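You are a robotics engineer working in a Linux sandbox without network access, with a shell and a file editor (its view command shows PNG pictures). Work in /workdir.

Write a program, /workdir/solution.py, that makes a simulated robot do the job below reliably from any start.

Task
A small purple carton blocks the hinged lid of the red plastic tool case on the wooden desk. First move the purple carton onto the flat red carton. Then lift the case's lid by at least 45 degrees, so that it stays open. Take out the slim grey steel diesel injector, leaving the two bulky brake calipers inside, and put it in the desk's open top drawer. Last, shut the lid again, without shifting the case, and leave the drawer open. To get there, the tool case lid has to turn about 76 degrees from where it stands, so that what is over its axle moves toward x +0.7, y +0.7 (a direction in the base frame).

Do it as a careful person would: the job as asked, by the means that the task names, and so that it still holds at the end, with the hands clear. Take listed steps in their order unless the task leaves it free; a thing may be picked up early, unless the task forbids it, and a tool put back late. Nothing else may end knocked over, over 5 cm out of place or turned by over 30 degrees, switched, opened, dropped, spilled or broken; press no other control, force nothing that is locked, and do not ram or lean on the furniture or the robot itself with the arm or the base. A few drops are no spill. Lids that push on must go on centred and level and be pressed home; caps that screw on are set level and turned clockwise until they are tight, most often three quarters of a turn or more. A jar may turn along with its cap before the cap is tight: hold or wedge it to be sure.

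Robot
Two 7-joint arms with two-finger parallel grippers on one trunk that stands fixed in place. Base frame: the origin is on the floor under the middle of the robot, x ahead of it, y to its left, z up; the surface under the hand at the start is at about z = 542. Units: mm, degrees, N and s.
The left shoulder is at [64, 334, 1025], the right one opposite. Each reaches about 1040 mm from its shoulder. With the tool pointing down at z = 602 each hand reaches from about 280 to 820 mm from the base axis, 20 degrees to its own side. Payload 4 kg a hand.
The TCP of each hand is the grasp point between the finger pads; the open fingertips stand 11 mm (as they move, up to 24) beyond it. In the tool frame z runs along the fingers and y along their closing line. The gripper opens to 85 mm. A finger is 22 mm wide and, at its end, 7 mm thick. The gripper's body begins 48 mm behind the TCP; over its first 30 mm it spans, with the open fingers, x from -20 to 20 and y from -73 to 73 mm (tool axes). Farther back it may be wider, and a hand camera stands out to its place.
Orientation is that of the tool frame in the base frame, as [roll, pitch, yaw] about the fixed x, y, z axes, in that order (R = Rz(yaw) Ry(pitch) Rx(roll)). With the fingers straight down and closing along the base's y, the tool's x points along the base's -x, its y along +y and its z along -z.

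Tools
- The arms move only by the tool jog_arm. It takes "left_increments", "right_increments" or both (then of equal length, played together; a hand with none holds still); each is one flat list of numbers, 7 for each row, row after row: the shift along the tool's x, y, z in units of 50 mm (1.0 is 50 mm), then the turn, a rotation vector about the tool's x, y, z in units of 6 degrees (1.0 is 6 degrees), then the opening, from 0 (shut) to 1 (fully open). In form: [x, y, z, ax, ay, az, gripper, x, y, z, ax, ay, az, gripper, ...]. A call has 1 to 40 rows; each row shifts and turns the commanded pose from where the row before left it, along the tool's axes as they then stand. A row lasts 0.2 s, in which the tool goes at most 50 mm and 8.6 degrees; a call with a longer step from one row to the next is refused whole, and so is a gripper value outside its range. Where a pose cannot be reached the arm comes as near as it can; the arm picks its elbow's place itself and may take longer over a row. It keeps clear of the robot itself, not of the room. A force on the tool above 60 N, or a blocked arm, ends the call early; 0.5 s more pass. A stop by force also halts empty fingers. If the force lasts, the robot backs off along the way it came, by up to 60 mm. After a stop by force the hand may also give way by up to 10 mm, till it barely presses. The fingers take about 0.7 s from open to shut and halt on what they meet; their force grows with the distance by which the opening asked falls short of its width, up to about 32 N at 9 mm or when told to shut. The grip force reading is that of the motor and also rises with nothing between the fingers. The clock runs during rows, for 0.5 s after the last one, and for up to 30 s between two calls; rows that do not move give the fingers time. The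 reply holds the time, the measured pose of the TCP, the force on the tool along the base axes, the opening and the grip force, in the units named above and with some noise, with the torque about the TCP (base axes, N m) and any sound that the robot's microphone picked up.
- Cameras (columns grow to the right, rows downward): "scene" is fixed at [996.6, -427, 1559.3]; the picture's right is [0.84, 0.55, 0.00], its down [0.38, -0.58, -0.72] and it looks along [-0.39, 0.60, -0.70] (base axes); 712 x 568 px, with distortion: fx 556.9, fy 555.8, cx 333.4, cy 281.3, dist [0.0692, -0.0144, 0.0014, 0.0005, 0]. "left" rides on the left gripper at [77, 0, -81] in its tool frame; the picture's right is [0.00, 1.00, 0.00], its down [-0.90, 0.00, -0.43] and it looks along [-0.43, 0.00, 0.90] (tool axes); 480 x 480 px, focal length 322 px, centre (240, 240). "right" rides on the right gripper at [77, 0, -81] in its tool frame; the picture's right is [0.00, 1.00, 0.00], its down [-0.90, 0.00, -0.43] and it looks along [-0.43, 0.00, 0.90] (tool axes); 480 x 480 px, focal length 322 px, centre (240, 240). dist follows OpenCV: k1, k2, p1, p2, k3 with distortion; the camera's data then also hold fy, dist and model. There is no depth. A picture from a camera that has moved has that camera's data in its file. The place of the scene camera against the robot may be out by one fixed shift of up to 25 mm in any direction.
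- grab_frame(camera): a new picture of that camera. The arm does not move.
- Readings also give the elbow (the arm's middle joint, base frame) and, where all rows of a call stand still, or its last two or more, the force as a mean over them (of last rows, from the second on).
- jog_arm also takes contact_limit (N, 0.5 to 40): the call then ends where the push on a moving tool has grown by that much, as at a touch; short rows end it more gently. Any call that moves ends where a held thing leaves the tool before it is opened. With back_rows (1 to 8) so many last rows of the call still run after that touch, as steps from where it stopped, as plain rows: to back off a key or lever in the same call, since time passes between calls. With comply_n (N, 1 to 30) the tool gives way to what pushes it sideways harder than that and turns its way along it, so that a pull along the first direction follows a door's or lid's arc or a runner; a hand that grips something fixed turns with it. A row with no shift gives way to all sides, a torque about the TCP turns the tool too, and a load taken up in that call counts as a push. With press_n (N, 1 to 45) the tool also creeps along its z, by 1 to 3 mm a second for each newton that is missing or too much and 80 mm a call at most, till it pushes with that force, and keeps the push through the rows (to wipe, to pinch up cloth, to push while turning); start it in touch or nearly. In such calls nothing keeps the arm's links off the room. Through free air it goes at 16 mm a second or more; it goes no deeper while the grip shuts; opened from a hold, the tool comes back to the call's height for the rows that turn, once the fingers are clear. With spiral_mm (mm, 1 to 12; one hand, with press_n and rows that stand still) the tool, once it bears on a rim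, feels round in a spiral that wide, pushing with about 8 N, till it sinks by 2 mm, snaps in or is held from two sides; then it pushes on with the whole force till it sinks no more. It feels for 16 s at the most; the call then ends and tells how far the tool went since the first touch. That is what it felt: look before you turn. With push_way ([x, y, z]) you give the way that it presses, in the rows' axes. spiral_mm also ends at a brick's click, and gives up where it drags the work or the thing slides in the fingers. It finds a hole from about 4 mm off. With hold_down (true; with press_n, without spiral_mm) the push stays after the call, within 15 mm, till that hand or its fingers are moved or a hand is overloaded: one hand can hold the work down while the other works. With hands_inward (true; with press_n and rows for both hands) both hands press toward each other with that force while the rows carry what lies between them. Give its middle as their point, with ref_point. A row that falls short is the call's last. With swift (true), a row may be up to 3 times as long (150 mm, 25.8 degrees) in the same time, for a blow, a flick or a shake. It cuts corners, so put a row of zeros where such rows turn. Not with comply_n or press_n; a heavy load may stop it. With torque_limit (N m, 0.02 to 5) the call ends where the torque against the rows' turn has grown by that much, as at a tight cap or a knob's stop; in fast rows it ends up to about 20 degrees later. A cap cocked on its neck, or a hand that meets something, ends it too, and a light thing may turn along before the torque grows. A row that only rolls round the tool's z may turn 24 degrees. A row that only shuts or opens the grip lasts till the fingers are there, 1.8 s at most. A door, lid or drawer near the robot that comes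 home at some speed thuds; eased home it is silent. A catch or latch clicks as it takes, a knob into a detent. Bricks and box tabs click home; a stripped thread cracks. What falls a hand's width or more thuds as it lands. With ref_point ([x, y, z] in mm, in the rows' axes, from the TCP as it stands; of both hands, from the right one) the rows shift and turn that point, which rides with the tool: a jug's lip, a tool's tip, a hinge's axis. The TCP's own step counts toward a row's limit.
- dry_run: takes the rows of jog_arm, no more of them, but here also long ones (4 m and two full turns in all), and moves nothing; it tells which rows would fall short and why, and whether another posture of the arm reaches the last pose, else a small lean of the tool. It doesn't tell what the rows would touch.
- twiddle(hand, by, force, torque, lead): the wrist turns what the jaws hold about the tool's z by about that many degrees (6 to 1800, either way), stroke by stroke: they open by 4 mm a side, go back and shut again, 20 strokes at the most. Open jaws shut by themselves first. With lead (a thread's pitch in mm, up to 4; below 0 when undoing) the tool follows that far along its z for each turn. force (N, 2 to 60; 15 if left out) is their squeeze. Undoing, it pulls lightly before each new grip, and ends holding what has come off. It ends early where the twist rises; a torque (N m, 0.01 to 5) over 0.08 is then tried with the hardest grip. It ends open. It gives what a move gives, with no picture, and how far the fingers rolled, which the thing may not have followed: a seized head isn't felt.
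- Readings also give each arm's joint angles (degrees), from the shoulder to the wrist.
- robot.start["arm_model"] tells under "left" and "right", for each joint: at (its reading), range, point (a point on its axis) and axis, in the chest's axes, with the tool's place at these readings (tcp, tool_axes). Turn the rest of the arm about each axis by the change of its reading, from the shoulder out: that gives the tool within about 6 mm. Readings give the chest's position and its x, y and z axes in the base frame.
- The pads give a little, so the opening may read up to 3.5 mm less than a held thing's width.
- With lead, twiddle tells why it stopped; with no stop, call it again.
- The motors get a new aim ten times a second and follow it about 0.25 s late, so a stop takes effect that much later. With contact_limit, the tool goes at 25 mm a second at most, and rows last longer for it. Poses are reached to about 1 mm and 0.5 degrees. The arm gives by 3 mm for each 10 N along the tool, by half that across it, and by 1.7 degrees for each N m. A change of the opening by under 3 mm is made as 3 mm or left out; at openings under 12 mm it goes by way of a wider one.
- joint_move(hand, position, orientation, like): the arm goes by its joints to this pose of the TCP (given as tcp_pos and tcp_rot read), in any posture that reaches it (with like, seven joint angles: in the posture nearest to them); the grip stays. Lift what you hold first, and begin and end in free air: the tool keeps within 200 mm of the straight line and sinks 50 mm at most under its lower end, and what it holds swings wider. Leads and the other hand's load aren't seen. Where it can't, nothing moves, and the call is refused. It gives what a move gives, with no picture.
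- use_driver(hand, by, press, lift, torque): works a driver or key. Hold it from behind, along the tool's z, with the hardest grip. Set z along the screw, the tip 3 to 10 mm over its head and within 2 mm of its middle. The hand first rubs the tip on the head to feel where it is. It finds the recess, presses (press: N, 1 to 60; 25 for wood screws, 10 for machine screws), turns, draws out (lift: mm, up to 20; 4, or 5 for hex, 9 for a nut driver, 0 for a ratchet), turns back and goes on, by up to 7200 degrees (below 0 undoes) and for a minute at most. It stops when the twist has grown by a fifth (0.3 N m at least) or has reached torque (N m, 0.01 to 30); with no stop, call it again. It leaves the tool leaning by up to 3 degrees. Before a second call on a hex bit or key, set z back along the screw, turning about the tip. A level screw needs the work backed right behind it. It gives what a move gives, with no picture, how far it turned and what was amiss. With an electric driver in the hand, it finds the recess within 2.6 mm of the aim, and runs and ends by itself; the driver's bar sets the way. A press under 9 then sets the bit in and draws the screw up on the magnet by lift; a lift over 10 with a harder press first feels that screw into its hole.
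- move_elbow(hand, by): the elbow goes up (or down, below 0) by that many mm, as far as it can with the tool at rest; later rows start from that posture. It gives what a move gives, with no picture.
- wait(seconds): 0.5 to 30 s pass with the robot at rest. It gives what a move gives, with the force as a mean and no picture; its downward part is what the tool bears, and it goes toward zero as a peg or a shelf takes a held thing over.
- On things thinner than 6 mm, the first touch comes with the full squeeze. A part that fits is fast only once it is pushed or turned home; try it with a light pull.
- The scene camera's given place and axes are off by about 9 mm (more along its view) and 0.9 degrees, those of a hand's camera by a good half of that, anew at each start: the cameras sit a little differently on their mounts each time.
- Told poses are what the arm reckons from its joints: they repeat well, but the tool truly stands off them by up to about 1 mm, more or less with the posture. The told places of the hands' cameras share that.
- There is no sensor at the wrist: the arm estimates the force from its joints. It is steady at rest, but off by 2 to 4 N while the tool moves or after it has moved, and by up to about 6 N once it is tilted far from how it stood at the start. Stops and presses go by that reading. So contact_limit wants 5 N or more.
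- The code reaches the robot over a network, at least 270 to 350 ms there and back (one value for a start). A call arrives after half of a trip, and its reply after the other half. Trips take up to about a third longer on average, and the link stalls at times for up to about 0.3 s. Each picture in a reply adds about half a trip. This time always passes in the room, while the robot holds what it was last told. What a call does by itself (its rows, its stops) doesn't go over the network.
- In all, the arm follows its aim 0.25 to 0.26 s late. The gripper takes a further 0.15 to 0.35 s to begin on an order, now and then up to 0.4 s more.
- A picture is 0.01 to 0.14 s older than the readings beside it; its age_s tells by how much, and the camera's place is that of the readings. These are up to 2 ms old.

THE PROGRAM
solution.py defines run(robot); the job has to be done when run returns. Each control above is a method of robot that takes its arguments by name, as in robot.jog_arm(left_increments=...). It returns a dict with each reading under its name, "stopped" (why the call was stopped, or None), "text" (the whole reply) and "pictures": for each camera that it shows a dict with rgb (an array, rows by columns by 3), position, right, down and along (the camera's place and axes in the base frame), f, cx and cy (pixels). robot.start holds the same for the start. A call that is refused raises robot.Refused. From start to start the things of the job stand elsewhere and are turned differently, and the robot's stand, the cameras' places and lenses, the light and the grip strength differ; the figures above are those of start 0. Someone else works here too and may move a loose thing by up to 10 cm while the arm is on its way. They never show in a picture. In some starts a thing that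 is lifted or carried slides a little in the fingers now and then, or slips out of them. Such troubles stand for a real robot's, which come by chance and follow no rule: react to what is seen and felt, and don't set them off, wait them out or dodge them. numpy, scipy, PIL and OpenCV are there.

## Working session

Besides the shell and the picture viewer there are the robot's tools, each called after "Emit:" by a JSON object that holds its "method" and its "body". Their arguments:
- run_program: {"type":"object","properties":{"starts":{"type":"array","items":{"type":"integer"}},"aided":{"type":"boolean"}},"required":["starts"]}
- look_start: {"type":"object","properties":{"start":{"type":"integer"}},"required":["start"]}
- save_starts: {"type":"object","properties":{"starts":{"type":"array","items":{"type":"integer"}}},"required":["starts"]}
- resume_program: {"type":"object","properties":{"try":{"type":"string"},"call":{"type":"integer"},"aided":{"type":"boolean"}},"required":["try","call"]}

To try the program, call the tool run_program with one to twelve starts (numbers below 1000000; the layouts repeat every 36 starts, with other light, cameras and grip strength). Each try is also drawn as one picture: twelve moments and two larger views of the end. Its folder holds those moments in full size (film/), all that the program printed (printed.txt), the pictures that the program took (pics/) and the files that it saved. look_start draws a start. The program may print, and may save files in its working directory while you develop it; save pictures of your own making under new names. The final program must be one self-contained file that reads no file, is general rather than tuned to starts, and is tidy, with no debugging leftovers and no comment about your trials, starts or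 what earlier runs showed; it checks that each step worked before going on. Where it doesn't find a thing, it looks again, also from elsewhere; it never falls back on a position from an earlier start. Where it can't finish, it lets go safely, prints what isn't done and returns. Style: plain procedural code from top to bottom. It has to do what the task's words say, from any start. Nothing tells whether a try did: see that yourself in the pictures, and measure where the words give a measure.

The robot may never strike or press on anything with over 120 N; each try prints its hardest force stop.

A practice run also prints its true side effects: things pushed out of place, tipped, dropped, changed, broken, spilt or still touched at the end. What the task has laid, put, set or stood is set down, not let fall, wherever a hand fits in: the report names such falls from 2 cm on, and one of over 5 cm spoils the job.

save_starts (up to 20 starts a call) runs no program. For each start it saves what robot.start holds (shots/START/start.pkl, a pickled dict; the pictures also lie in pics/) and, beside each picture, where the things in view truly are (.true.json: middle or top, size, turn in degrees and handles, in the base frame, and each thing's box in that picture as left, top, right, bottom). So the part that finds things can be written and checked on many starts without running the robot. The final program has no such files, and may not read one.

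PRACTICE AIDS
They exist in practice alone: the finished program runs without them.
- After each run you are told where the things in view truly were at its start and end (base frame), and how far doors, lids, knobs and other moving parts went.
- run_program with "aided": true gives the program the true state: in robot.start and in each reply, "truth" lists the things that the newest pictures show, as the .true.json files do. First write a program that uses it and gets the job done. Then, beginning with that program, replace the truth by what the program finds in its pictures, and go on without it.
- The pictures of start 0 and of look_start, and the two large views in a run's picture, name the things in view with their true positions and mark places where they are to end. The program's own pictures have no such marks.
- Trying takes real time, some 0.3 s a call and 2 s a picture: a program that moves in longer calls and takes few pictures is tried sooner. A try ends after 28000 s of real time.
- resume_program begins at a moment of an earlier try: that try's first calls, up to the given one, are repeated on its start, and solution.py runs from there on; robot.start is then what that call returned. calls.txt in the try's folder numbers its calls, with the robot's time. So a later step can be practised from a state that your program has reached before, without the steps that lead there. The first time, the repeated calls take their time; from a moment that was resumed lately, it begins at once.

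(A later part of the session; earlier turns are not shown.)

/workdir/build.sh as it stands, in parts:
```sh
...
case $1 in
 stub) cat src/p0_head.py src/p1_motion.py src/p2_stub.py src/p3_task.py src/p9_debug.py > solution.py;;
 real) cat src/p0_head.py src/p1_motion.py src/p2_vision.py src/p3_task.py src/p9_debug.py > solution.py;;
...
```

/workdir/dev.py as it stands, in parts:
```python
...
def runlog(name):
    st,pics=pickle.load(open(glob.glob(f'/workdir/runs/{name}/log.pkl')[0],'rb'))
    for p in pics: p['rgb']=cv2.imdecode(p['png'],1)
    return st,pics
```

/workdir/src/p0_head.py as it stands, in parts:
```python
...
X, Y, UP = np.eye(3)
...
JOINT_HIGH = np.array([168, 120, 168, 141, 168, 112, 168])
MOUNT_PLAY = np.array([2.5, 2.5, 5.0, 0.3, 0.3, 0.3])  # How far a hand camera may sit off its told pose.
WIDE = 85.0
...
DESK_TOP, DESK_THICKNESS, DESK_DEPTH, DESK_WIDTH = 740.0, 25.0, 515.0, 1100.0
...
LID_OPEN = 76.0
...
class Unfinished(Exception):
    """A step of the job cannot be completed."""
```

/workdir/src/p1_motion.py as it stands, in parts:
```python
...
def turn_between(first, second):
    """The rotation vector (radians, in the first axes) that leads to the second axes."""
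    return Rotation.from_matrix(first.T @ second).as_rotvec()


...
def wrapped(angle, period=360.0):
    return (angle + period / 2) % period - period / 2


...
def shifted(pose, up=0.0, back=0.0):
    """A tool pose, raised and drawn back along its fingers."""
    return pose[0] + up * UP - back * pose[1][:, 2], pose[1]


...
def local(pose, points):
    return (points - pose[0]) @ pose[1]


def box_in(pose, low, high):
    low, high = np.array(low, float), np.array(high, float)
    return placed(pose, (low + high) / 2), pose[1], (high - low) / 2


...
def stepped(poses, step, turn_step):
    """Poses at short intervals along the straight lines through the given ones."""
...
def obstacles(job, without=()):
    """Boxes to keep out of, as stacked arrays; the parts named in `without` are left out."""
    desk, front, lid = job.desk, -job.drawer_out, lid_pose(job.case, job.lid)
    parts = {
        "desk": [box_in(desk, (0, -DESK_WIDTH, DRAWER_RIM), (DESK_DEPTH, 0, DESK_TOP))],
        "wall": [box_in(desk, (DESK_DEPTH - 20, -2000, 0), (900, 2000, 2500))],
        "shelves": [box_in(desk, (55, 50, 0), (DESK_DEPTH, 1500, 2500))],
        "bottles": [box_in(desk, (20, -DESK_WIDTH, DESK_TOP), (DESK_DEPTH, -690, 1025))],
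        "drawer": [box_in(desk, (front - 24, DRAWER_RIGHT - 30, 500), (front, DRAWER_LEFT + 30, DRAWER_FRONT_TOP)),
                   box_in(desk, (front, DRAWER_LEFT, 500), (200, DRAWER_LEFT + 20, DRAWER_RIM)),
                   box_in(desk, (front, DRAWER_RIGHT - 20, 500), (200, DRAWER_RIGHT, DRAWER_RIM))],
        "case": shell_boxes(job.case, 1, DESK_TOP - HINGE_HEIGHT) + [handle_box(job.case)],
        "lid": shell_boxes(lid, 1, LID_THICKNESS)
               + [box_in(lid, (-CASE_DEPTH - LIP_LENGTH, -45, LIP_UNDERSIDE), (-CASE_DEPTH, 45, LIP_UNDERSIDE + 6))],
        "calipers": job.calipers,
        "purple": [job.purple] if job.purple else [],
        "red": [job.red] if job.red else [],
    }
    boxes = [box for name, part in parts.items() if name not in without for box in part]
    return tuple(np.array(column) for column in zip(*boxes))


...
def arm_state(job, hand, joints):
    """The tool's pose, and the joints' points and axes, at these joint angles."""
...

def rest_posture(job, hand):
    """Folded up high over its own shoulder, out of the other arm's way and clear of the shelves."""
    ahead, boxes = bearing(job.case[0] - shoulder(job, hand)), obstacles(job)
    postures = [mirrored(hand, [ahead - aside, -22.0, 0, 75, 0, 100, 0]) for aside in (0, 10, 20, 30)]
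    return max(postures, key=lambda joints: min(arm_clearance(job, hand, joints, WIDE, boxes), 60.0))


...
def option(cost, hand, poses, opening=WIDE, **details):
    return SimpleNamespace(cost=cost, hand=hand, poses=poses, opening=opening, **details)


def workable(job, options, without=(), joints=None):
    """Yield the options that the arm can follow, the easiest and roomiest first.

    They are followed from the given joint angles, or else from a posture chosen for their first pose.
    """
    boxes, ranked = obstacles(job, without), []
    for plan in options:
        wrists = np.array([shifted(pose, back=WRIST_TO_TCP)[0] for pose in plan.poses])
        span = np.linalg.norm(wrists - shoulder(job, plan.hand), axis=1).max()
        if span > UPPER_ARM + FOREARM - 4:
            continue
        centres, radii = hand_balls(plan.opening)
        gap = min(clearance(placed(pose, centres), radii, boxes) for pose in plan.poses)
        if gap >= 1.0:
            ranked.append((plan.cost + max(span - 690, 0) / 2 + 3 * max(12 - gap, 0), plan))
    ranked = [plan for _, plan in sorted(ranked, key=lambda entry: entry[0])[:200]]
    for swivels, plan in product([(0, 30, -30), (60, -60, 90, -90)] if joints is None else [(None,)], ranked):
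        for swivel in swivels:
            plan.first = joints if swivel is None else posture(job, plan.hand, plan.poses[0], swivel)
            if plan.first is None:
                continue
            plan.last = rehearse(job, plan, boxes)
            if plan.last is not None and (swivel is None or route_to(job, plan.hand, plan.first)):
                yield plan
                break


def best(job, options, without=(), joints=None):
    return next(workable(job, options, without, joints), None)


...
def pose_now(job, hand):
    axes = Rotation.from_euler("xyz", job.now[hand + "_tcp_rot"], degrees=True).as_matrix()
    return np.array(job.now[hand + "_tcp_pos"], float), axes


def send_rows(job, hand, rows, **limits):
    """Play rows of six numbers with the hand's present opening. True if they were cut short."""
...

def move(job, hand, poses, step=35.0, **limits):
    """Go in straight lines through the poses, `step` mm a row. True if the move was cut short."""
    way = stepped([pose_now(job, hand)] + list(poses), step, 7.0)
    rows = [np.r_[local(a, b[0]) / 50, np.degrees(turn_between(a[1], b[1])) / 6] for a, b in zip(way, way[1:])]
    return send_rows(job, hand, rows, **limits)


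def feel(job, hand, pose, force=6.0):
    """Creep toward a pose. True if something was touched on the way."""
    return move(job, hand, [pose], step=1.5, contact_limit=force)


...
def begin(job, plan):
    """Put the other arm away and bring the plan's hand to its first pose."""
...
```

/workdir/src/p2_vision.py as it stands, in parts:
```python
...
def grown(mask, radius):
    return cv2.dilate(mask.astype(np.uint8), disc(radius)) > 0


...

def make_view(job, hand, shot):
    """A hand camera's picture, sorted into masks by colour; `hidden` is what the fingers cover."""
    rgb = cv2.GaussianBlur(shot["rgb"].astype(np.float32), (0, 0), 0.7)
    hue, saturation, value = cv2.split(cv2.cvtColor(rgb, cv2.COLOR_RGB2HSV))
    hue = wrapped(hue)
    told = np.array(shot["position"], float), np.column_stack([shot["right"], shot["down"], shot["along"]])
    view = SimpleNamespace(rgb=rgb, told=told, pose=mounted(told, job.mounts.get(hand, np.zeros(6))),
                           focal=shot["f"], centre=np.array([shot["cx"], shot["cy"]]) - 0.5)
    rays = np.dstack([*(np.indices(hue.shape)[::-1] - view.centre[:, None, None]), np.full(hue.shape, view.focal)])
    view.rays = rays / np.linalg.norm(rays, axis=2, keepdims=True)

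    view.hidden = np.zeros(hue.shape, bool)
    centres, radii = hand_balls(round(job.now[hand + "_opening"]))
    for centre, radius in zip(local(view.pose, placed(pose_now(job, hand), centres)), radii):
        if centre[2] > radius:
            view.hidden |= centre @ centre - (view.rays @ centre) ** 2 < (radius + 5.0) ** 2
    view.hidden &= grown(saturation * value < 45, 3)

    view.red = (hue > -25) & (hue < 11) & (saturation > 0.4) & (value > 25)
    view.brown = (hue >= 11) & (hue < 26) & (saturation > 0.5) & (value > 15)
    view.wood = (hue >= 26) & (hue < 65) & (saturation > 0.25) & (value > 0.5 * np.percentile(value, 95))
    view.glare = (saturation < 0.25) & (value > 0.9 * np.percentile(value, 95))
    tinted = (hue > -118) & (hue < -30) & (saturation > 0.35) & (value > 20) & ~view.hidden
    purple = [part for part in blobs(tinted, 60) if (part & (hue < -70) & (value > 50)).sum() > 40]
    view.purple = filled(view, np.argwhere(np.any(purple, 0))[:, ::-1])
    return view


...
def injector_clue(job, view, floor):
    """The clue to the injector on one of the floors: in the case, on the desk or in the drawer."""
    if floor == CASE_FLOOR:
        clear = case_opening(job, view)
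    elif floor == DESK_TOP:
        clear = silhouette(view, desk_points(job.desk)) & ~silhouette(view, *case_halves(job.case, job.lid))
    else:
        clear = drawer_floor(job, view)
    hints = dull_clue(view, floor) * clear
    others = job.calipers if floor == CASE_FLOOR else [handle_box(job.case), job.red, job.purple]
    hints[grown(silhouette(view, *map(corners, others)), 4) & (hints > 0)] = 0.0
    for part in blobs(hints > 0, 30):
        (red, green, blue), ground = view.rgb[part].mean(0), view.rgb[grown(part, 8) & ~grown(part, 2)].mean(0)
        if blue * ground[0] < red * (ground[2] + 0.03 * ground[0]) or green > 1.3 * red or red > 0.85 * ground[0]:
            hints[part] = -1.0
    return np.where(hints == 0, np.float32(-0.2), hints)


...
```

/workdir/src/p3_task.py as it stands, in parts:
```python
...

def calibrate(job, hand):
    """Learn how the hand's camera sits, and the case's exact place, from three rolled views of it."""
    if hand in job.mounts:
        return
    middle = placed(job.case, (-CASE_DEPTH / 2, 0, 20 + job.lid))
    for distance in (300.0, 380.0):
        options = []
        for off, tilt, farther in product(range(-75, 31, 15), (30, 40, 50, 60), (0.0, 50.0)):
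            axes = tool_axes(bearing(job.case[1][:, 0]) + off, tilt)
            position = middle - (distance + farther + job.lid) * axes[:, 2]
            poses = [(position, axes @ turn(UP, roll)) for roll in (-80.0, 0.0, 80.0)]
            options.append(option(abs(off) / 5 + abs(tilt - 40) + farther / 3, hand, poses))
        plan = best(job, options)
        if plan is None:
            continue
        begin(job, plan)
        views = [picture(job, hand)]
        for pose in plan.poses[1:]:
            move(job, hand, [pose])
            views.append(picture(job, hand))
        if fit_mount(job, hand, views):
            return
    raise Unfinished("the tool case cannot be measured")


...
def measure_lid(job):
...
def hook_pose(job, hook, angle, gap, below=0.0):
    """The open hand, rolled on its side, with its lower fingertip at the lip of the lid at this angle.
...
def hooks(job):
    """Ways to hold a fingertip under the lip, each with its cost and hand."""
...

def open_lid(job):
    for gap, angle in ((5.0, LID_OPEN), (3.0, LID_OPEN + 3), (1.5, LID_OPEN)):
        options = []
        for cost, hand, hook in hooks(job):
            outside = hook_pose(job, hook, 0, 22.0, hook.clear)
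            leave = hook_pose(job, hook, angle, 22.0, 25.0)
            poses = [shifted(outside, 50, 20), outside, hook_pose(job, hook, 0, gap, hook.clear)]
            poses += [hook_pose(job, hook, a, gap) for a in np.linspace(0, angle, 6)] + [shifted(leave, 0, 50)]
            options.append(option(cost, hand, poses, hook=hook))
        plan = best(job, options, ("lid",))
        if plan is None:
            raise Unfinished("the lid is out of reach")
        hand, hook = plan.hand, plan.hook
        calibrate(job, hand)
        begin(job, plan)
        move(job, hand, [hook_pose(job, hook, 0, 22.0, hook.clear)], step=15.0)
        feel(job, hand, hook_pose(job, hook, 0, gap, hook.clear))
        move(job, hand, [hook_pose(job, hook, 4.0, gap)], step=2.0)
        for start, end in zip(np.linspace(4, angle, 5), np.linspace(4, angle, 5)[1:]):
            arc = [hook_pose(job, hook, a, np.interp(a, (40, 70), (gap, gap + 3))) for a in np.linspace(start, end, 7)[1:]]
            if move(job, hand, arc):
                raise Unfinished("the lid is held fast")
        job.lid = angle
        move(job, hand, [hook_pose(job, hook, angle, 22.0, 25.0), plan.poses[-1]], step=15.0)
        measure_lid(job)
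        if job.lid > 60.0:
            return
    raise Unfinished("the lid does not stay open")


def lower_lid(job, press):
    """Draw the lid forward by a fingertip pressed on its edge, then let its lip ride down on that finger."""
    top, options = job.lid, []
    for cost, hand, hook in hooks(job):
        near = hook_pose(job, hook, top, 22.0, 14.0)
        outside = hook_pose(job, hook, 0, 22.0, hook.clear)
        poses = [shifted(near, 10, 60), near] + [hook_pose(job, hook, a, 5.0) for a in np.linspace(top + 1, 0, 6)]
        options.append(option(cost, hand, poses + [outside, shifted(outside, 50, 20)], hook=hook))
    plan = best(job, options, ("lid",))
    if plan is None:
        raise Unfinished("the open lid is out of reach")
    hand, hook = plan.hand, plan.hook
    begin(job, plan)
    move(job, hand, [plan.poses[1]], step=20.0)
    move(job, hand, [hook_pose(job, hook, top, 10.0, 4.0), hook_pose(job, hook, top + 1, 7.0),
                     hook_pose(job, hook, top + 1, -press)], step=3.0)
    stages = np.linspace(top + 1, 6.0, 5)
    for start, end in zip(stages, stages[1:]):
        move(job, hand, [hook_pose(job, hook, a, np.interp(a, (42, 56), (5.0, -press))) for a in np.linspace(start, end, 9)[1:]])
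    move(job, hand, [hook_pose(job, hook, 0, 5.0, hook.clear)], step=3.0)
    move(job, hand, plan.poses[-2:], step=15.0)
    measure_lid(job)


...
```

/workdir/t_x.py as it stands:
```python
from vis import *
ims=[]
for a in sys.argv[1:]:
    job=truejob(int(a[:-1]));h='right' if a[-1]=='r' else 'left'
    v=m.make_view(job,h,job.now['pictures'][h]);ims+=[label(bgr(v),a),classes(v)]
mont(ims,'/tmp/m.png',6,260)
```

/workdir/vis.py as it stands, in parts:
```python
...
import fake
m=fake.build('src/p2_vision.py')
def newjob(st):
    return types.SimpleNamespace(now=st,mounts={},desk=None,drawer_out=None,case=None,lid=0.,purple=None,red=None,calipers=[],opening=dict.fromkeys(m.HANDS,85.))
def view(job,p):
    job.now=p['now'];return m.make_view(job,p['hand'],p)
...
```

```bash
cd /workdir && export OMP_NUM_THREADS=1 && rm -rf src_bak2 && cp -r src src_bak2 && grep -hE " jog " runs/01[234]_*/printed.txt | grep -v STOP | awk '{for(i=1;i<=NF;i++) if($i=="err" && $(i+1)>4) print $5,$(i+1)}' | sed -E 's/:[0-9]+//g' | sort | head -30 | tr '\n' ';'; echo; for r in runs/01[34]_*; do echo $r picks $(grep -cE "move_carton.*pick:923" $r/printed.txt) $(grep -cE "move_injector.*pick:923" $r/printed.txt) setdown $(grep -E "move_injector.*set_down:912" $r/printed.txt | head -1 | cut -d'[' -f2 | cut -c1-15) $(grep "V see_inj" $r/printed.txt | tail -1 | cut -c15-90); done
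python3 - <<'E'
import re
def sub(f,a,b):
    s=open(f).read();assert s.count(a)==1,(f,a,s.count(a));open(f,'w').write(s.replace(a,b))
H,M,V,T='src/p0_head.py','src/p1_motion.py','src/p2_vision.py','src/p3_task.py'
sub(H,"MOUNT_PLAY =","""SHOULDER_TORQUE = 39500.0  # N mm
ARM_WEIGHTS = np.array([22.4, 22.6, 12.2])  # N, as if they hung at the elbow, the wrist and the TCP.
MOUNT_PLAY =""")
sub(M,'''        "bottles":''','''        "post": [box_in(desk, (-1100, -720, 0), (-625, -385, 2500))],
        "bottles":''')
sub(M,'''def rest_posture(''','''def lifting_force(job, hand, joints):
    """What the shoulder can lift at the tool besides the arm's own weight."""
    pose, points, axes = arm_state(job, hand, joints)
    levers = np.abs(np.cross([points[3], points[5], pose[0]] - points[1], UP) @ axes[1])
    return (SHOULDER_TORQUE - ARM_WEIGHTS @ levers) / max(levers[2], 1.0)


def rest_posture(''')
sub(M,"def workable(job, options, without=(), joints=None):","def workable(job, options, without=(), joints=None, lift=0.0):")
sub(M,"or else from a posture chosen for their first pose.","or else from a posture chosen for their first pose,\n    in which the arm can lift with at least the force `lift`.")
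sub(M,"            if plan.first is None:\n","            if plan.first is None or lifting_force(job, plan.hand, plan.first) < lift:\n")
sub(M,'''def best(job, options, without=(), joints=None):
    return next(workable(job, options, without, joints), None)''','''def best(job, options, without=(), joints=None, lift=0.0):
    return next(workable(job, options, without, joints, lift), None)''')
sub(M,'''def move(job, hand, poses, step=35.0, **limits):
    """Go in straight lines through the poses, `step` mm a row. True if the move was cut short."""
    way = stepped([pose_now(job, hand)] + list(poses), step, 7.0)
    rows = [np.r_[local(a, b[0]) / 50, np.degrees(turn_between(a[1], b[1])) / 6] for a, b in zip(way, way[1:])]
    return send_rows(job, hand, rows, **limits)
''','''def rows_through(poses, step):
    way = stepped(poses, step, 7.0)
    return [np.r_[local(a, b[0]) / 50, np.degrees(turn_between(a[1], b[1])) / 6] for a, b in zip(way, way[1:])]


def move(job, hand, poses, step=35.0, **limits):
    """Go in straight lines through the poses, `step` mm a row. True if the move was cut short.

    A hand that is held back has its aim taken back too, so that it doesn't go on pushing.
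    """
    if send_rows(job, hand, rows_through([pose_now(job, hand), *poses], step), **limits):
        return True
    if np.linalg.norm(pose_now(job, hand)[0] - poses[-1][0]) < 10.0:
        return False
    send_rows(job, hand, rows_through([poses[-1], pose_now(job, hand)], 10.0))
    return True
''')
# vision
sub(V,'''def make_view(job, hand, shot):
    """A hand camera's picture, sorted into masks by colour; `hidden` is what the fingers cover."""
    rgb = cv2.GaussianBlur(shot["rgb"].astype(np.float32), (0, 0), 0.7)
    hue, saturation, value = cv2.split(cv2.cvtColor(rgb, cv2.COLOR_RGB2HSV))
    hue = wrapped(hue)
    told''','''def colour_cast(rgb, fingers):
    """The camera's cast, from the grey fingers."""
    value = rgb.max(2)
    grey = rgb[~grown(~fingers, 20) & (value > 25) & (value < 235) & (rgb.min(2) > 0.65 * value)]
    return np.median(grey / grey.mean(1, keepdims=True), 0) if len(grey) > 500 else np.ones(3, np.float32)


def make_view(job, hand, shot):
    """A hand camera's picture, sorted into masks by colour; `hidden` is what the fingers cover."""
    rgb = cv2.GaussianBlur(shot["rgb"].astype(np.float32), (0, 0), 0.7)
    shape = rgb.shape[:2]
    told''')
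sub(V,"SimpleNamespace(rgb=rgb, told=told,","SimpleNamespace(told=told,")
s=open(V).read().replace("hue.shape","shape");open(V,'w').write(s)
sub(V,'''    view.hidden &= grown(saturation * value < 45, 3)

    view.red = (hue > -25) & (hue < 11) & (saturation > 0.4) & (value > 25)''','''
    if hand not in job.casts:
        job.casts[hand] = colour_cast(rgb, view.hidden)
    view.rgb = np.minimum(rgb / job.casts[hand], 255 / job.casts[hand].max())
    hue, saturation, value = cv2.split(cv2.cvtColor(view.rgb, cv2.COLOR_RGB2HSV))
    hue, chroma = wrapped(hue), saturation * value
    view.hidden &= grown(chroma < 45, 3)
    view.red = (hue > -25) & (hue < 11) & ((saturation > 0.4) | (chroma > 45)) & (value > 25)''')
sub(V,"(hue < -30) & (saturation > 0.35) & (value > 20)","(hue < -30) & ((saturation > 0.35) | (chroma > 35)) & (value > 20)")
sub(V,'''        if blue * ground[0] < red * (ground[2] + 0.03 * ground[0]) or green > 1.3 * red or red > 0.85 * ground[0]:
''','''        shadow = blue * ground[0] < red * (ground[2] + 0.03 * ground[0])
        if shadow or green > 1.3 * red or (floor == DESK_TOP and red > 0.85 * ground[0]):
''')
sub(T,"mounts={},","mounts={}, casts={},")
sub(T,'''    if hand in job.mounts:
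        return
    middle =''','''    middle =''')
s=open(T).read()
s=s.replace('''    calibrate(job, hand)
    begin(job, plan)
    move(job, hand, [hover]''','''    if hand not in job.mounts:
        calibrate(job, hand)
    begin(job, plan)
    move(job, hand, [hover]''')
a=s.index("def open_lid(job):");b=s.index("def lower_lid(")
s=s[:a]+'''def plan_raising(job, gap):
    """A way to swing the lid up by its lip, in a posture with as much strength for the catch as may be."""
    options = []
    for cost, hand, hook in hooks(job):
        outside = hook_pose(job, hook, 0, 22.0, hook.clear)
        poses = [shifted(outside, 50, 20), outside, hook_pose(job, hook, 0, gap, hook.clear)]
        poses += [hook_pose(job, hook, angle, gap) for angle in np.linspace(0, LID_OPEN, 6)]
        options.append(option(cost, hand, poses + [shifted(hook_pose(job, hook, LID_OPEN, 22.0, 25.0), 0, 50)], hook=hook))
    for lift in (21.0, 17.0, 13.0, 0.0):
        plan = best(job, options, ("lid",), lift=lift)
        if plan:
            return plan
    raise Unfinished("the lid is out of reach")


def unlatch(job, hand, under, raised):
    """Lift the lip off its catch, gently or else with a tug. True if the hand then bears the lid alone."""
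    for step in (2.0, 12.0, 30.0):
        unloaded = job.now[hand + "_force"][2]
        if not move(job, hand, [raised], step) and unloaded - job.now[hand + "_force"][2] < 12.0:
            return True
        move(job, hand, [under], step=5.0)
    return False


def raise_lid(job, plan, gap):
    hand, hook, top = plan.hand, plan.hook, 0.0
    begin(job, plan)
    move(job, hand, [hook_pose(job, hook, 0, 22.0, hook.clear)], step=15.0)
    if feel(job, hand, hook_pose(job, hook, 0, gap, hook.clear)):
        gap += np.clip(-local((hook_pose(job, hook, 0, gap)[0], job.case[1]), pose_now(job, hand)[0])[0], 0, 5) + 2
    if unlatch(job, hand, hook_pose(job, hook, 0, gap, hook.clear), hook_pose(job, hook, 4.0, gap)):
        top = 4.0
        for end in np.linspace(top, LID_OPEN, 5)[1:]:
            arc = [hook_pose(job, hook, a, np.interp(a, (40, 70), (gap, gap + 3))) for a in np.linspace(top, end, 7)[1:]]
            if move(job, hand, arc):
                move(job, hand, [hook_pose(job, hook, a, gap) for a in np.linspace(top, 0, 20)], step=10.0)
                top = 0.0
                break
            top = end
    job.lid = top
    leave = hook_pose(job, hook, top, 22.0, 25.0 if top else hook.clear)
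    move(job, hand, [leave, plan.poses[-1 if top else 0]], step=15.0)


def open_lid(job):
    for attempt, gap in enumerate((5.0, 3.0, 1.5)):
        if job.lid < 60.0:
            plan = plan_raising(job, gap)
            if attempt or plan.hand not in job.mounts:
                calibrate(job, plan.hand)
            raise_lid(job, plan, gap)
        measure_lid(job)
        if job.lid >= 60.0:
            return
    raise Unfinished("the lid does not stay open")


'''+s[b:]
open(T,'w').write(s)
s=open('vis.py').read().replace("mounts={},desk=None","mounts={},casts={},desk=None")
s+='''
def replay(r):
    """yield (p,job,view) with logged job state but fresh casts"""
    st,pics=runlog(r);j=newjob(st)
    for h in m.HANDS: m.make_view(j,h,st['pictures'][h])
    def get(p):
        job=types.SimpleNamespace(**p['job']);job.mounts=dict(job.mounts);job.casts=j.casts
        return job,view(job,p)
    return pics,get
'''
open('vis.py','w').write(s)
E
./build.sh real && python3 t_x.py 124r 145r 147l 24l 143r 134r 157l 121l 142r 118r 148l 81r
```

```text
open_lid 20.0;shut_lid>lower_lid 4.2;shut_lid>lower_lid 4.3;shut_lid>lower_lid 4.3;shut_lid>lower_lid 4.3;shut_lid>lower_lid 4.4;shut_lid>lower_lid 4.4;shut_lid>lower_lid 4.6;shut_lid>lower_lid 4.7;shut_lid>press_lid 10.1;shut_lid>press_lid 11.8;shut_lid>press_lid 13.4;shut_lid>press_lid 5.5;shut_lid>press_lid 8.2;shut_lid>press_lid 8.4;shut_lid>press_lid 8.5;shut_lid>press_lid 8.7;shut_lid>press_lid 8.7;shut_lid>press_lid 8.8;shut_lid>press_lid>feel 14.5;shut_lid>press_lid>feel 16.3;shut_lid>press_lid>feel 17.3;shut_lid>press_lid>feel 8.7;
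runs/013_start2 picks 1 1 setdown 392 -274 578] [ 391. -273. 582.] off [ 1.8 -1.7 0.2] case [-496. 276. -217.] yaw -37 t
runs/013_start28 picks 1 1 setdown 531 122 592] F [535. 123. 580.] off [ 0.4 2.4 -1.7] case [-499. 264. -219.] yaw 18 tilt
runs/013_start47 picks 1 1 setdown 468 54 589] F [464. 52. 582.] off [-2.5 -2.1 0.1] case [-476. 256. -217.] yaw 32 tilt
runs/014_start101 picks 2 30 setdown [846. 109. 785.] off [0.8 0.4 0.1] case [-194. 29. -14.] yaw -16 tilt 0
runs/014_start103 picks 2 1 setdown 345 -277 577] [ 344. -275. 582.] off [ 1.2 -0.8 0.2] case [-488. 275. -217.] yaw -49 t
runs/014_start107 picks 1 1 setdown 498 89 577] F [495. 87. 582.] off [-1.3 -1. 0.2] case [-369. 344. -217.] yaw -45 tilt
runs/014_start75 picks 1 3 setdown 770 -36 829] F [449. 31. 582.] off [ 0.1 -2. 0.2] case [-394. 335. -217.] yaw -36 tilt
runs/014_start78 picks 1 1 setdown 398 -342 577] [ 398. -339. 582.] off [ 0.2 0.8 -0. ] case [-386. 295. -217.] yaw -47 t
runs/014_start79 picks 1 0 setdown
runs/014_start80 picks 1 1 setdown 484 -342 578] [ 483. -342. 582.] off [ 1. -1. 0.4] case [-485. 258. -217.] yaw 22 ti
runs/014_start81 picks 0 0 setdown
runs/014_start84 picks 1 1 setdown 444 40 578] F [444. 37. 582.] off [ 2.4 -4.1 0.3] case [-392. 234. -217.] yaw -87 tilt
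runs/014_start85 picks 1 1 setdown 472 17 601] F [472. 14. 582.] off [ 1.3 -1.4 0.1] case [-349. 277. -217.] yaw -45 tilt
runs/014_start86 picks 1 1 setdown 467 22 580] F [465. 20. 582.] off [ 0. -0.7 0.2] case [-424. 236. -217.] yaw 48 tilt
runs/014_start88 picks 1 1 setdown 462 29 579] F [460. 27. 582.] off [-1.2 -0.9 0.2] case [-391. 312. -217.] yaw -39 tilt
1402 solution.py
```

View /tmp/m.png

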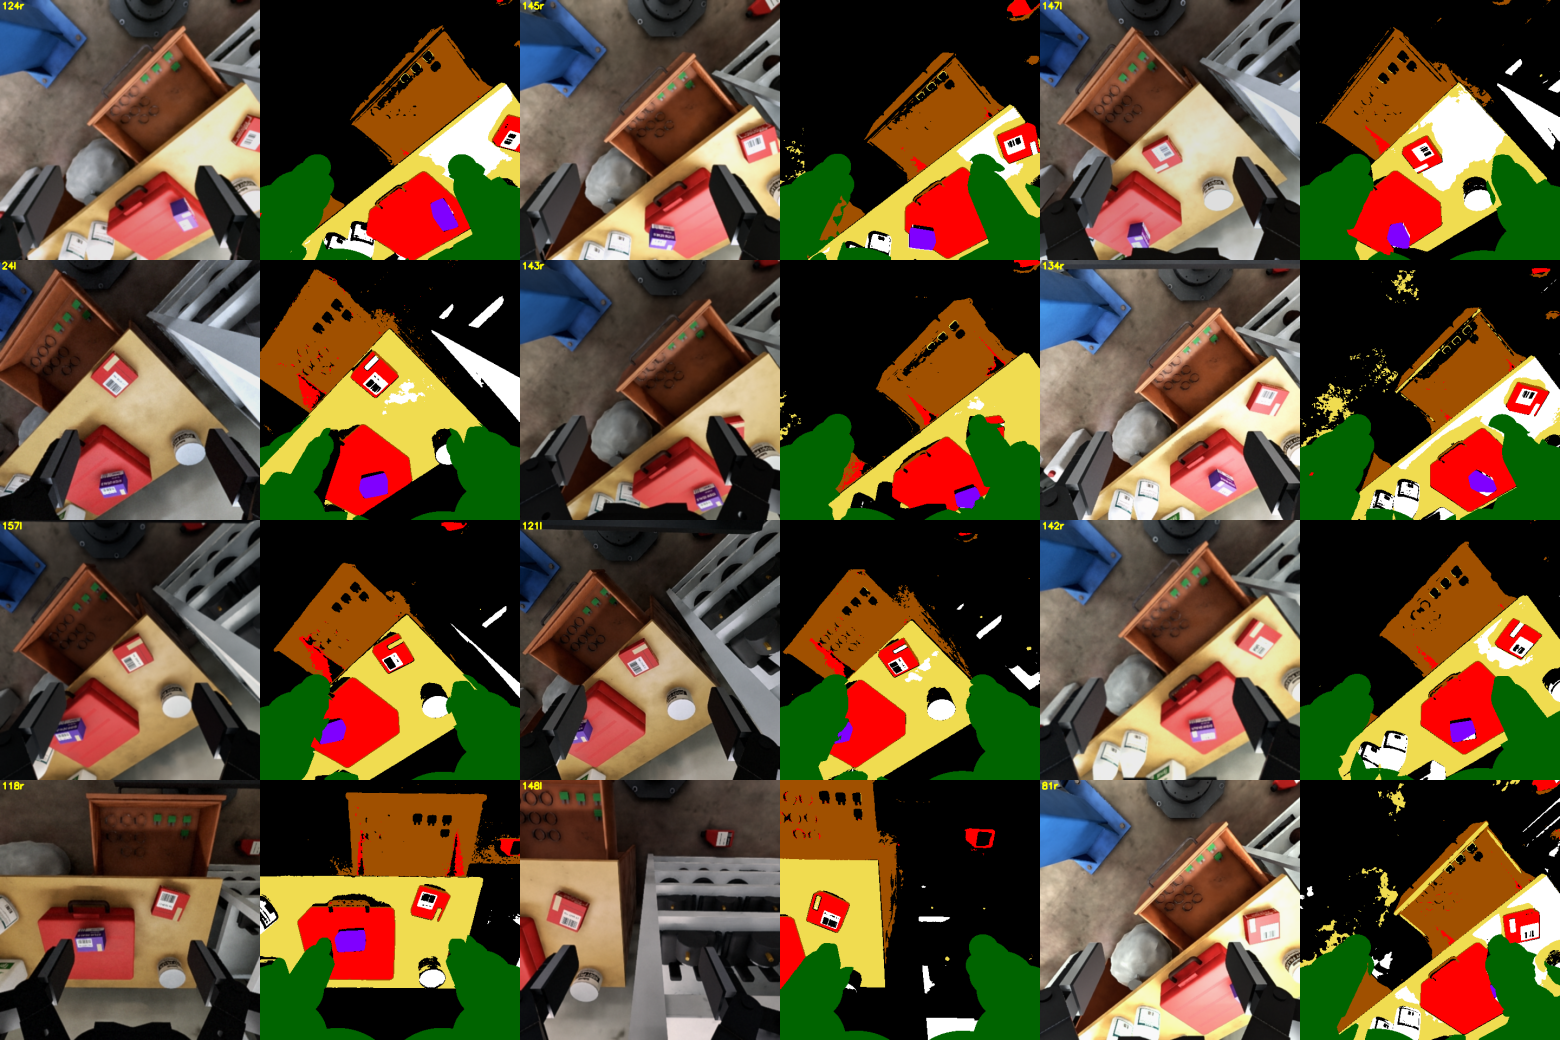

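```bash
cd /workdir && grep -E "move_injector|^V .*injector" runs/014_start75/printed.txt | grep -vE "joi |look_at" | cut -c1-170; grep -hE "press_lid" runs/01[34]_*/printed.txt | grep -E "feel|1123" | cut -c1-150 | head -20
```

```text
V see_injector [804. -44. 785.] off [-0.5 -1.8  0.1] case [-197.   30.  -14.] yaw 14 tilt 0 true [-195.   31.  -14.] yaw 89 tilt 0
60 t152 jog r move_injector:1228>pick:921>begin:387>set_grip:353 [782 -67 901] F [-0.9  0.9  0.6] o 55.3 0.1 err 0.3 dq 0.6 
61 t154 jog r move_injector:1228>pick:922 [794 -54 841] F [-0.8  0.8 -0.8] o 55.3 0.0 err 0.6 dq 0.5 
62 pic right move_injector:1228>pick:923
V follow_injector [806. -44. 785.] off [ 0.8 -2.5  0.1] case [-196.   29.  -14.] yaw 14 tilt 0 true [-195.   31.  -14.] yaw 89 tilt 0
63 t159 jog r move_injector:1228>pick:926 [807 -44 782] F [ 0.   0.6 -0.4] o 55.3 0.0 err 1.5 dq 0.8 
64 pic right move_injector:1228>pick:927
V follow_injector [806. -45. 785.] off [ 1.3 -3.   0.1] case [-196.   28.  -14.] yaw 14 tilt 0 true [-195.   31.  -14.] yaw 89 tilt 0
65 t161 jog r move_injector:1228>pick:928>set_grip:353 [807 -44 781] F [ 0.4  1.  -0.1] o 24.8 34.4 err 0.6 dq 0.1 
66 t163 jog r move_injector:1228>pick:930 [807 -42 864] F [-1.1  1.6 -3.2] o 24.8 34.7 err 0.9 dq 0.6 
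67 t165 jog r move_injector:1229>carry:941 [726 -22 865] F [-0.9  1.6 -0.5] o 0.0 27.9 err 272.6 dq 64.8 STOP stopped in row 4 (right hand): the held thing left the tool;
68 t166 jog r move_injector:1234 [725 -22 885] F [-0.6  1.  -0.4] o 0.0 28.3 err 0.4 dq 0.2 
V see_injector [771. -33. 785.] off [-0.6 -1.7  0. ] case [-212.   61.  -14.] yaw -10 tilt 0 true [-211.   62.  -14.] yaw 84 tilt 0
77 t192 jog r move_injector:1228>pick:921>begin:387>set_grip:353 [752 -53 921] F [-1.   0.   0.3] o 54.9 0.1 err 0.1 dq 0.0 
78 t194 jog r move_injector:1228>pick:922 [760 -44 858] F [-1.   1.2  0.6] o 54.9 0.0 err 0.4 dq 0.3 
79 pic right move_injector:1228>pick:923
V follow_injector [773. -32. 785.] off [ 0.9 -1.3  0. ] case [-211.   60.  -14.] yaw -10 tilt 0 true [-211.   62.  -14.] yaw 84 tilt 0
80 t198 jog r move_injector:1228>pick:926 [770 -34 795] F [-0.9  0.8 -0.1] o 54.9 0.0 err 0.9 dq 0.4 
81 pic right move_injector:1228>pick:927
V follow_injector [773. -33. 785.] off [ 0.9 -1.7  0. ] case [-211.   60.  -14.] yaw -10 tilt 0 true [-211.   62.  -14.] yaw 84 tilt 0
82 t201 jog r move_injector:1228>pick:928>set_grip:353 [770 -34 795] F [-1.1  1.2 -0.5] o 25.2 35.0 err 0.4 dq 0.7 
83 t202 jog r move_injector:1228>pick:930 [770 -35 842] F [ 0.3  0.9 -2.7] o 15.7 35.0 err 37.1 dq 4.2 STOP stopped in row 5 (right hand): the held thing left the tool; t
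84 t206 jog r move_injector:1228>pick:932>set_down:912>feel:347 [770 -36 829] F [-0.6  1.4  0.1] o 15.7 34.9 err 41.6 dq 4.2 STOP stopped in row 13 (right hand): the forc
85 t208 jog r move_injector:1228>pick:932>set_down:912>feel:347 [770 -36 829] F [-0.6  0.9  0.7] o 15.7 35.1 err 55.0 dq 5.9 STOP stopped in row 5 (right hand): the force
86 t210 jog r move_injector:1228>pick:932>set_down:914>set_grip:353 [770 -36 829] F [-0.5  1.2  0. ] o 54.9 0.0 err 0.0 dq 0.1 
87 t212 jog r move_injector:1228>pick:933 [751 -52 921] F [-0.2  0.6 -1.2] o 54.9 0.1 err 0.8 dq 0.3 
V see_injector [774. -33. 785.] off [-0.5 -2.5  0. ] case [-210.   59.  -14.] yaw -9 tilt 0 true [-208.   61.  -14.] yaw 89 tilt 0
96 t236 jog r move_injector:1228>pick:921>begin:387>set_grip:353 [759 -49 906] F [-1.  -0.9 -0.9] o 54.9 0.0 err 0.2 dq 0.1 
97 t238 jog r move_injector:1228>pick:922 [767 -39 842] F [-0.5  1.2  0.8] o 54.9 0.0 err 0.9 dq 0.3 
98 pic right move_injector:1228>pick:923
V follow_injector [776. -32. 785.] off [ 1.  -2.4  0. ] case [-209.   58.  -14.] yaw -9 tilt 0 true [-208.   61.  -14.] yaw 89 tilt 0
99 t242 jog r move_injector:1228>pick:926 [777 -31 780] F [ 0.4  1.4 -0.5] o 54.9 0.1 err 0.2 dq 0.4 
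100 pic right move_injector:1228>pick:927
V follow_injector [777. -32. 785.] off [ 1.8 -1.9  0. ] case [-208.   58.  -14.] yaw -9 tilt 0 true [-208.   61.  -14.] yaw 89 tilt 0
101 t244 jog r move_injector:1228>pick:928>set_grip:353 [777 -31 781] F [ 0.1  1.5 -0.7] o 24.8 34.8 err 0.7 dq 0.2 
102 t246 jog r move_injector:1228>pick:930 [776 -32 864] F [-0.7  0.6 -3.4] o 25.2 34.8 err 1.3 dq 0.4 
103 t250 jog r move_injector:1229>carry:941 [446  32 866] F [ 0.   0.8 -1.4] o 25.2 35.2 err 2.1 dq 0.9 
104 t253 jog r move_injector:1229>carry:941 [447  32 612] F [-0.4  0.5 -1.5] o 25.2 34.9 err 1.5 dq 0.3 
105 t256 jog r move_injector:1230>set_down:912>feel:347 [447  32 604] F [-0.9  0.7  0.7] o 25.2 34.8 err 47.7 dq 6.5 STOP stopped in row 9 (right hand): the force on the 
106 t258 jog r move_injector:1230>set_down:912>feel:347 [447  32 604] F [-1.2  0.7  1.2] o 25.2 34.8 err 55.0 dq 7.5 STOP stopped in row 4 (right hand): the force on the 
107 t259 jog r move_injector:1230>set_down:914>set_grip:353 [447  32 604] F [-1.1  0.9  0.8] o 45.5 0.0 err 0.0 dq 0.1 
108 t263 jog r move_injector:1231 [436  26 888] F [-1.5  1.  -0.8] o 45.5 0.0 err 2.2 dq 0.6 
V see_injector [449.  31. 582.] off [ 0.1 -2.   0.2] case [-394.  335. -217.] yaw -36 tilt 2 true [-393.  336. -217.] yaw 59 tilt 0
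109 t298 jog r shut_lid:1135>press_lid:1120>feel:347 [ 678 -550  865] F [1.8 1.5 0.1] o 0.0 20.0 err 10.3 dq 1.8 heard: click STOP stopped in row 24 (
109 t279 jog l shut_lid:1135>press_lid:1120>feel:347 [915 144 865] F [-0.8 -1.2  1.1] o 0.0 31.1 err 10.2 dq 0.9 heard: click STOP stopped in row 23 (
113 t292 jog l shut_lid:1135>press_lid:1120>feel:347 [827  53 873] F [-0.2 -0.9  0.7] o 0.0 17.1 err 18.2 dq 2.1 STOP stopped in row 18 (left hand): t
114 t294 jog l shut_lid:1135>press_lid:1123 [826  52 865] F [-2.8 -1.   9.8] o 0.0 13.1 err 8.7 dq 1.5 heard: click 
123 t340 jog r shut_lid:1135>press_lid:1120>feel:347 [ 623 -551  865] F [0.7 0.4 2.9] o 0.0 15.8 err 10.3 dq 1.6 heard: click STOP stopped in row 22 (
117 t323 jog l shut_lid:1135>press_lid:1120>feel:347 [841 -44 864] F [ 0.6 -0.7  0.7] o 0.0 16.7 err 9.2 dq 1.0 heard: click STOP stopped in row 24 (l
133 t333 jog r shut_lid:1135>press_lid:1120>feel:347 [810 -80 871] F [-0.9  1.5  1.5] o 0.0 28.0 err 15.8 dq 1.2 heard: click STOP stopped in row 19 (
134 t335 jog r shut_lid:1135>press_lid:1123 [811 -80 866] F [-4.2 -1.3 13.6] o 0.0 24.9 err 5.5 dq 0.9 
105 t295 jog r shut_lid:1135>press_lid:1120>feel:347 [ 575 -634  872] F [ 0.  -0.3  2.4] o 0.0 28.8 err 17.9 dq 2.1 STOP stopped in row 17 (right hand
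106 t298 jog r shut_lid:1135>press_lid:1123 [ 574 -634  864] F [-4.6  1.8 12.3] o 0.0 28.7 err 8.2 dq 1.1 heard: click 
94 t250 jog r shut_lid:1135>press_lid:1120>feel:347 [ 754 -601  874] F [-1.3 -1.6 -0.4] o 0.0 22.4 err 18.3 dq 2.3 STOP stopped in row 19 (right hand)
95 t252 jog r shut_lid:1135>press_lid:1123 [ 753 -601  865] F [-7.7  0.6 13.4] o 0.0 22.6 err 8.7 dq 1.7 heard: click 
99 t269 jog r shut_lid:1135>press_lid:1120>feel:347 [736  -2 866] F [ 1.2  2.1 -0.4] o 0.0 33.9 err 10.6 dq 1.9 heard: click STOP stopped in row 23 (r
111 t293 jog r shut_lid:1135>press_lid:1120>feel:347 [766 -84 866] F [2.  0.4 2.9] o 0.0 22.1 err 10.4 dq 1.5 heard: click STOP stopped in row 22 (rig
99 t259 jog r shut_lid:1135>press_lid:1120>feel:347 [778  -1 874] F [ 0.5 -0.5  3.3] o 0.0 29.5 err 18.5 dq 1.6 STOP stopped in row 20 (right hand): t
100 t261 jog r shut_lid:1135>press_lid:1123 [778  -2 865] F [-2.8 -3.4 11.3] o 0.0 30.4 err 8.4 dq 0.8 heard: click 
98 t251 jog r shut_lid:1135>press_lid:1120>feel:347 [802 -73 865] F [-0.9  0.5  0.7] o 0.0 33.8 err 10.1 dq 1.0 heard: click STOP stopped in row 23 (r
```

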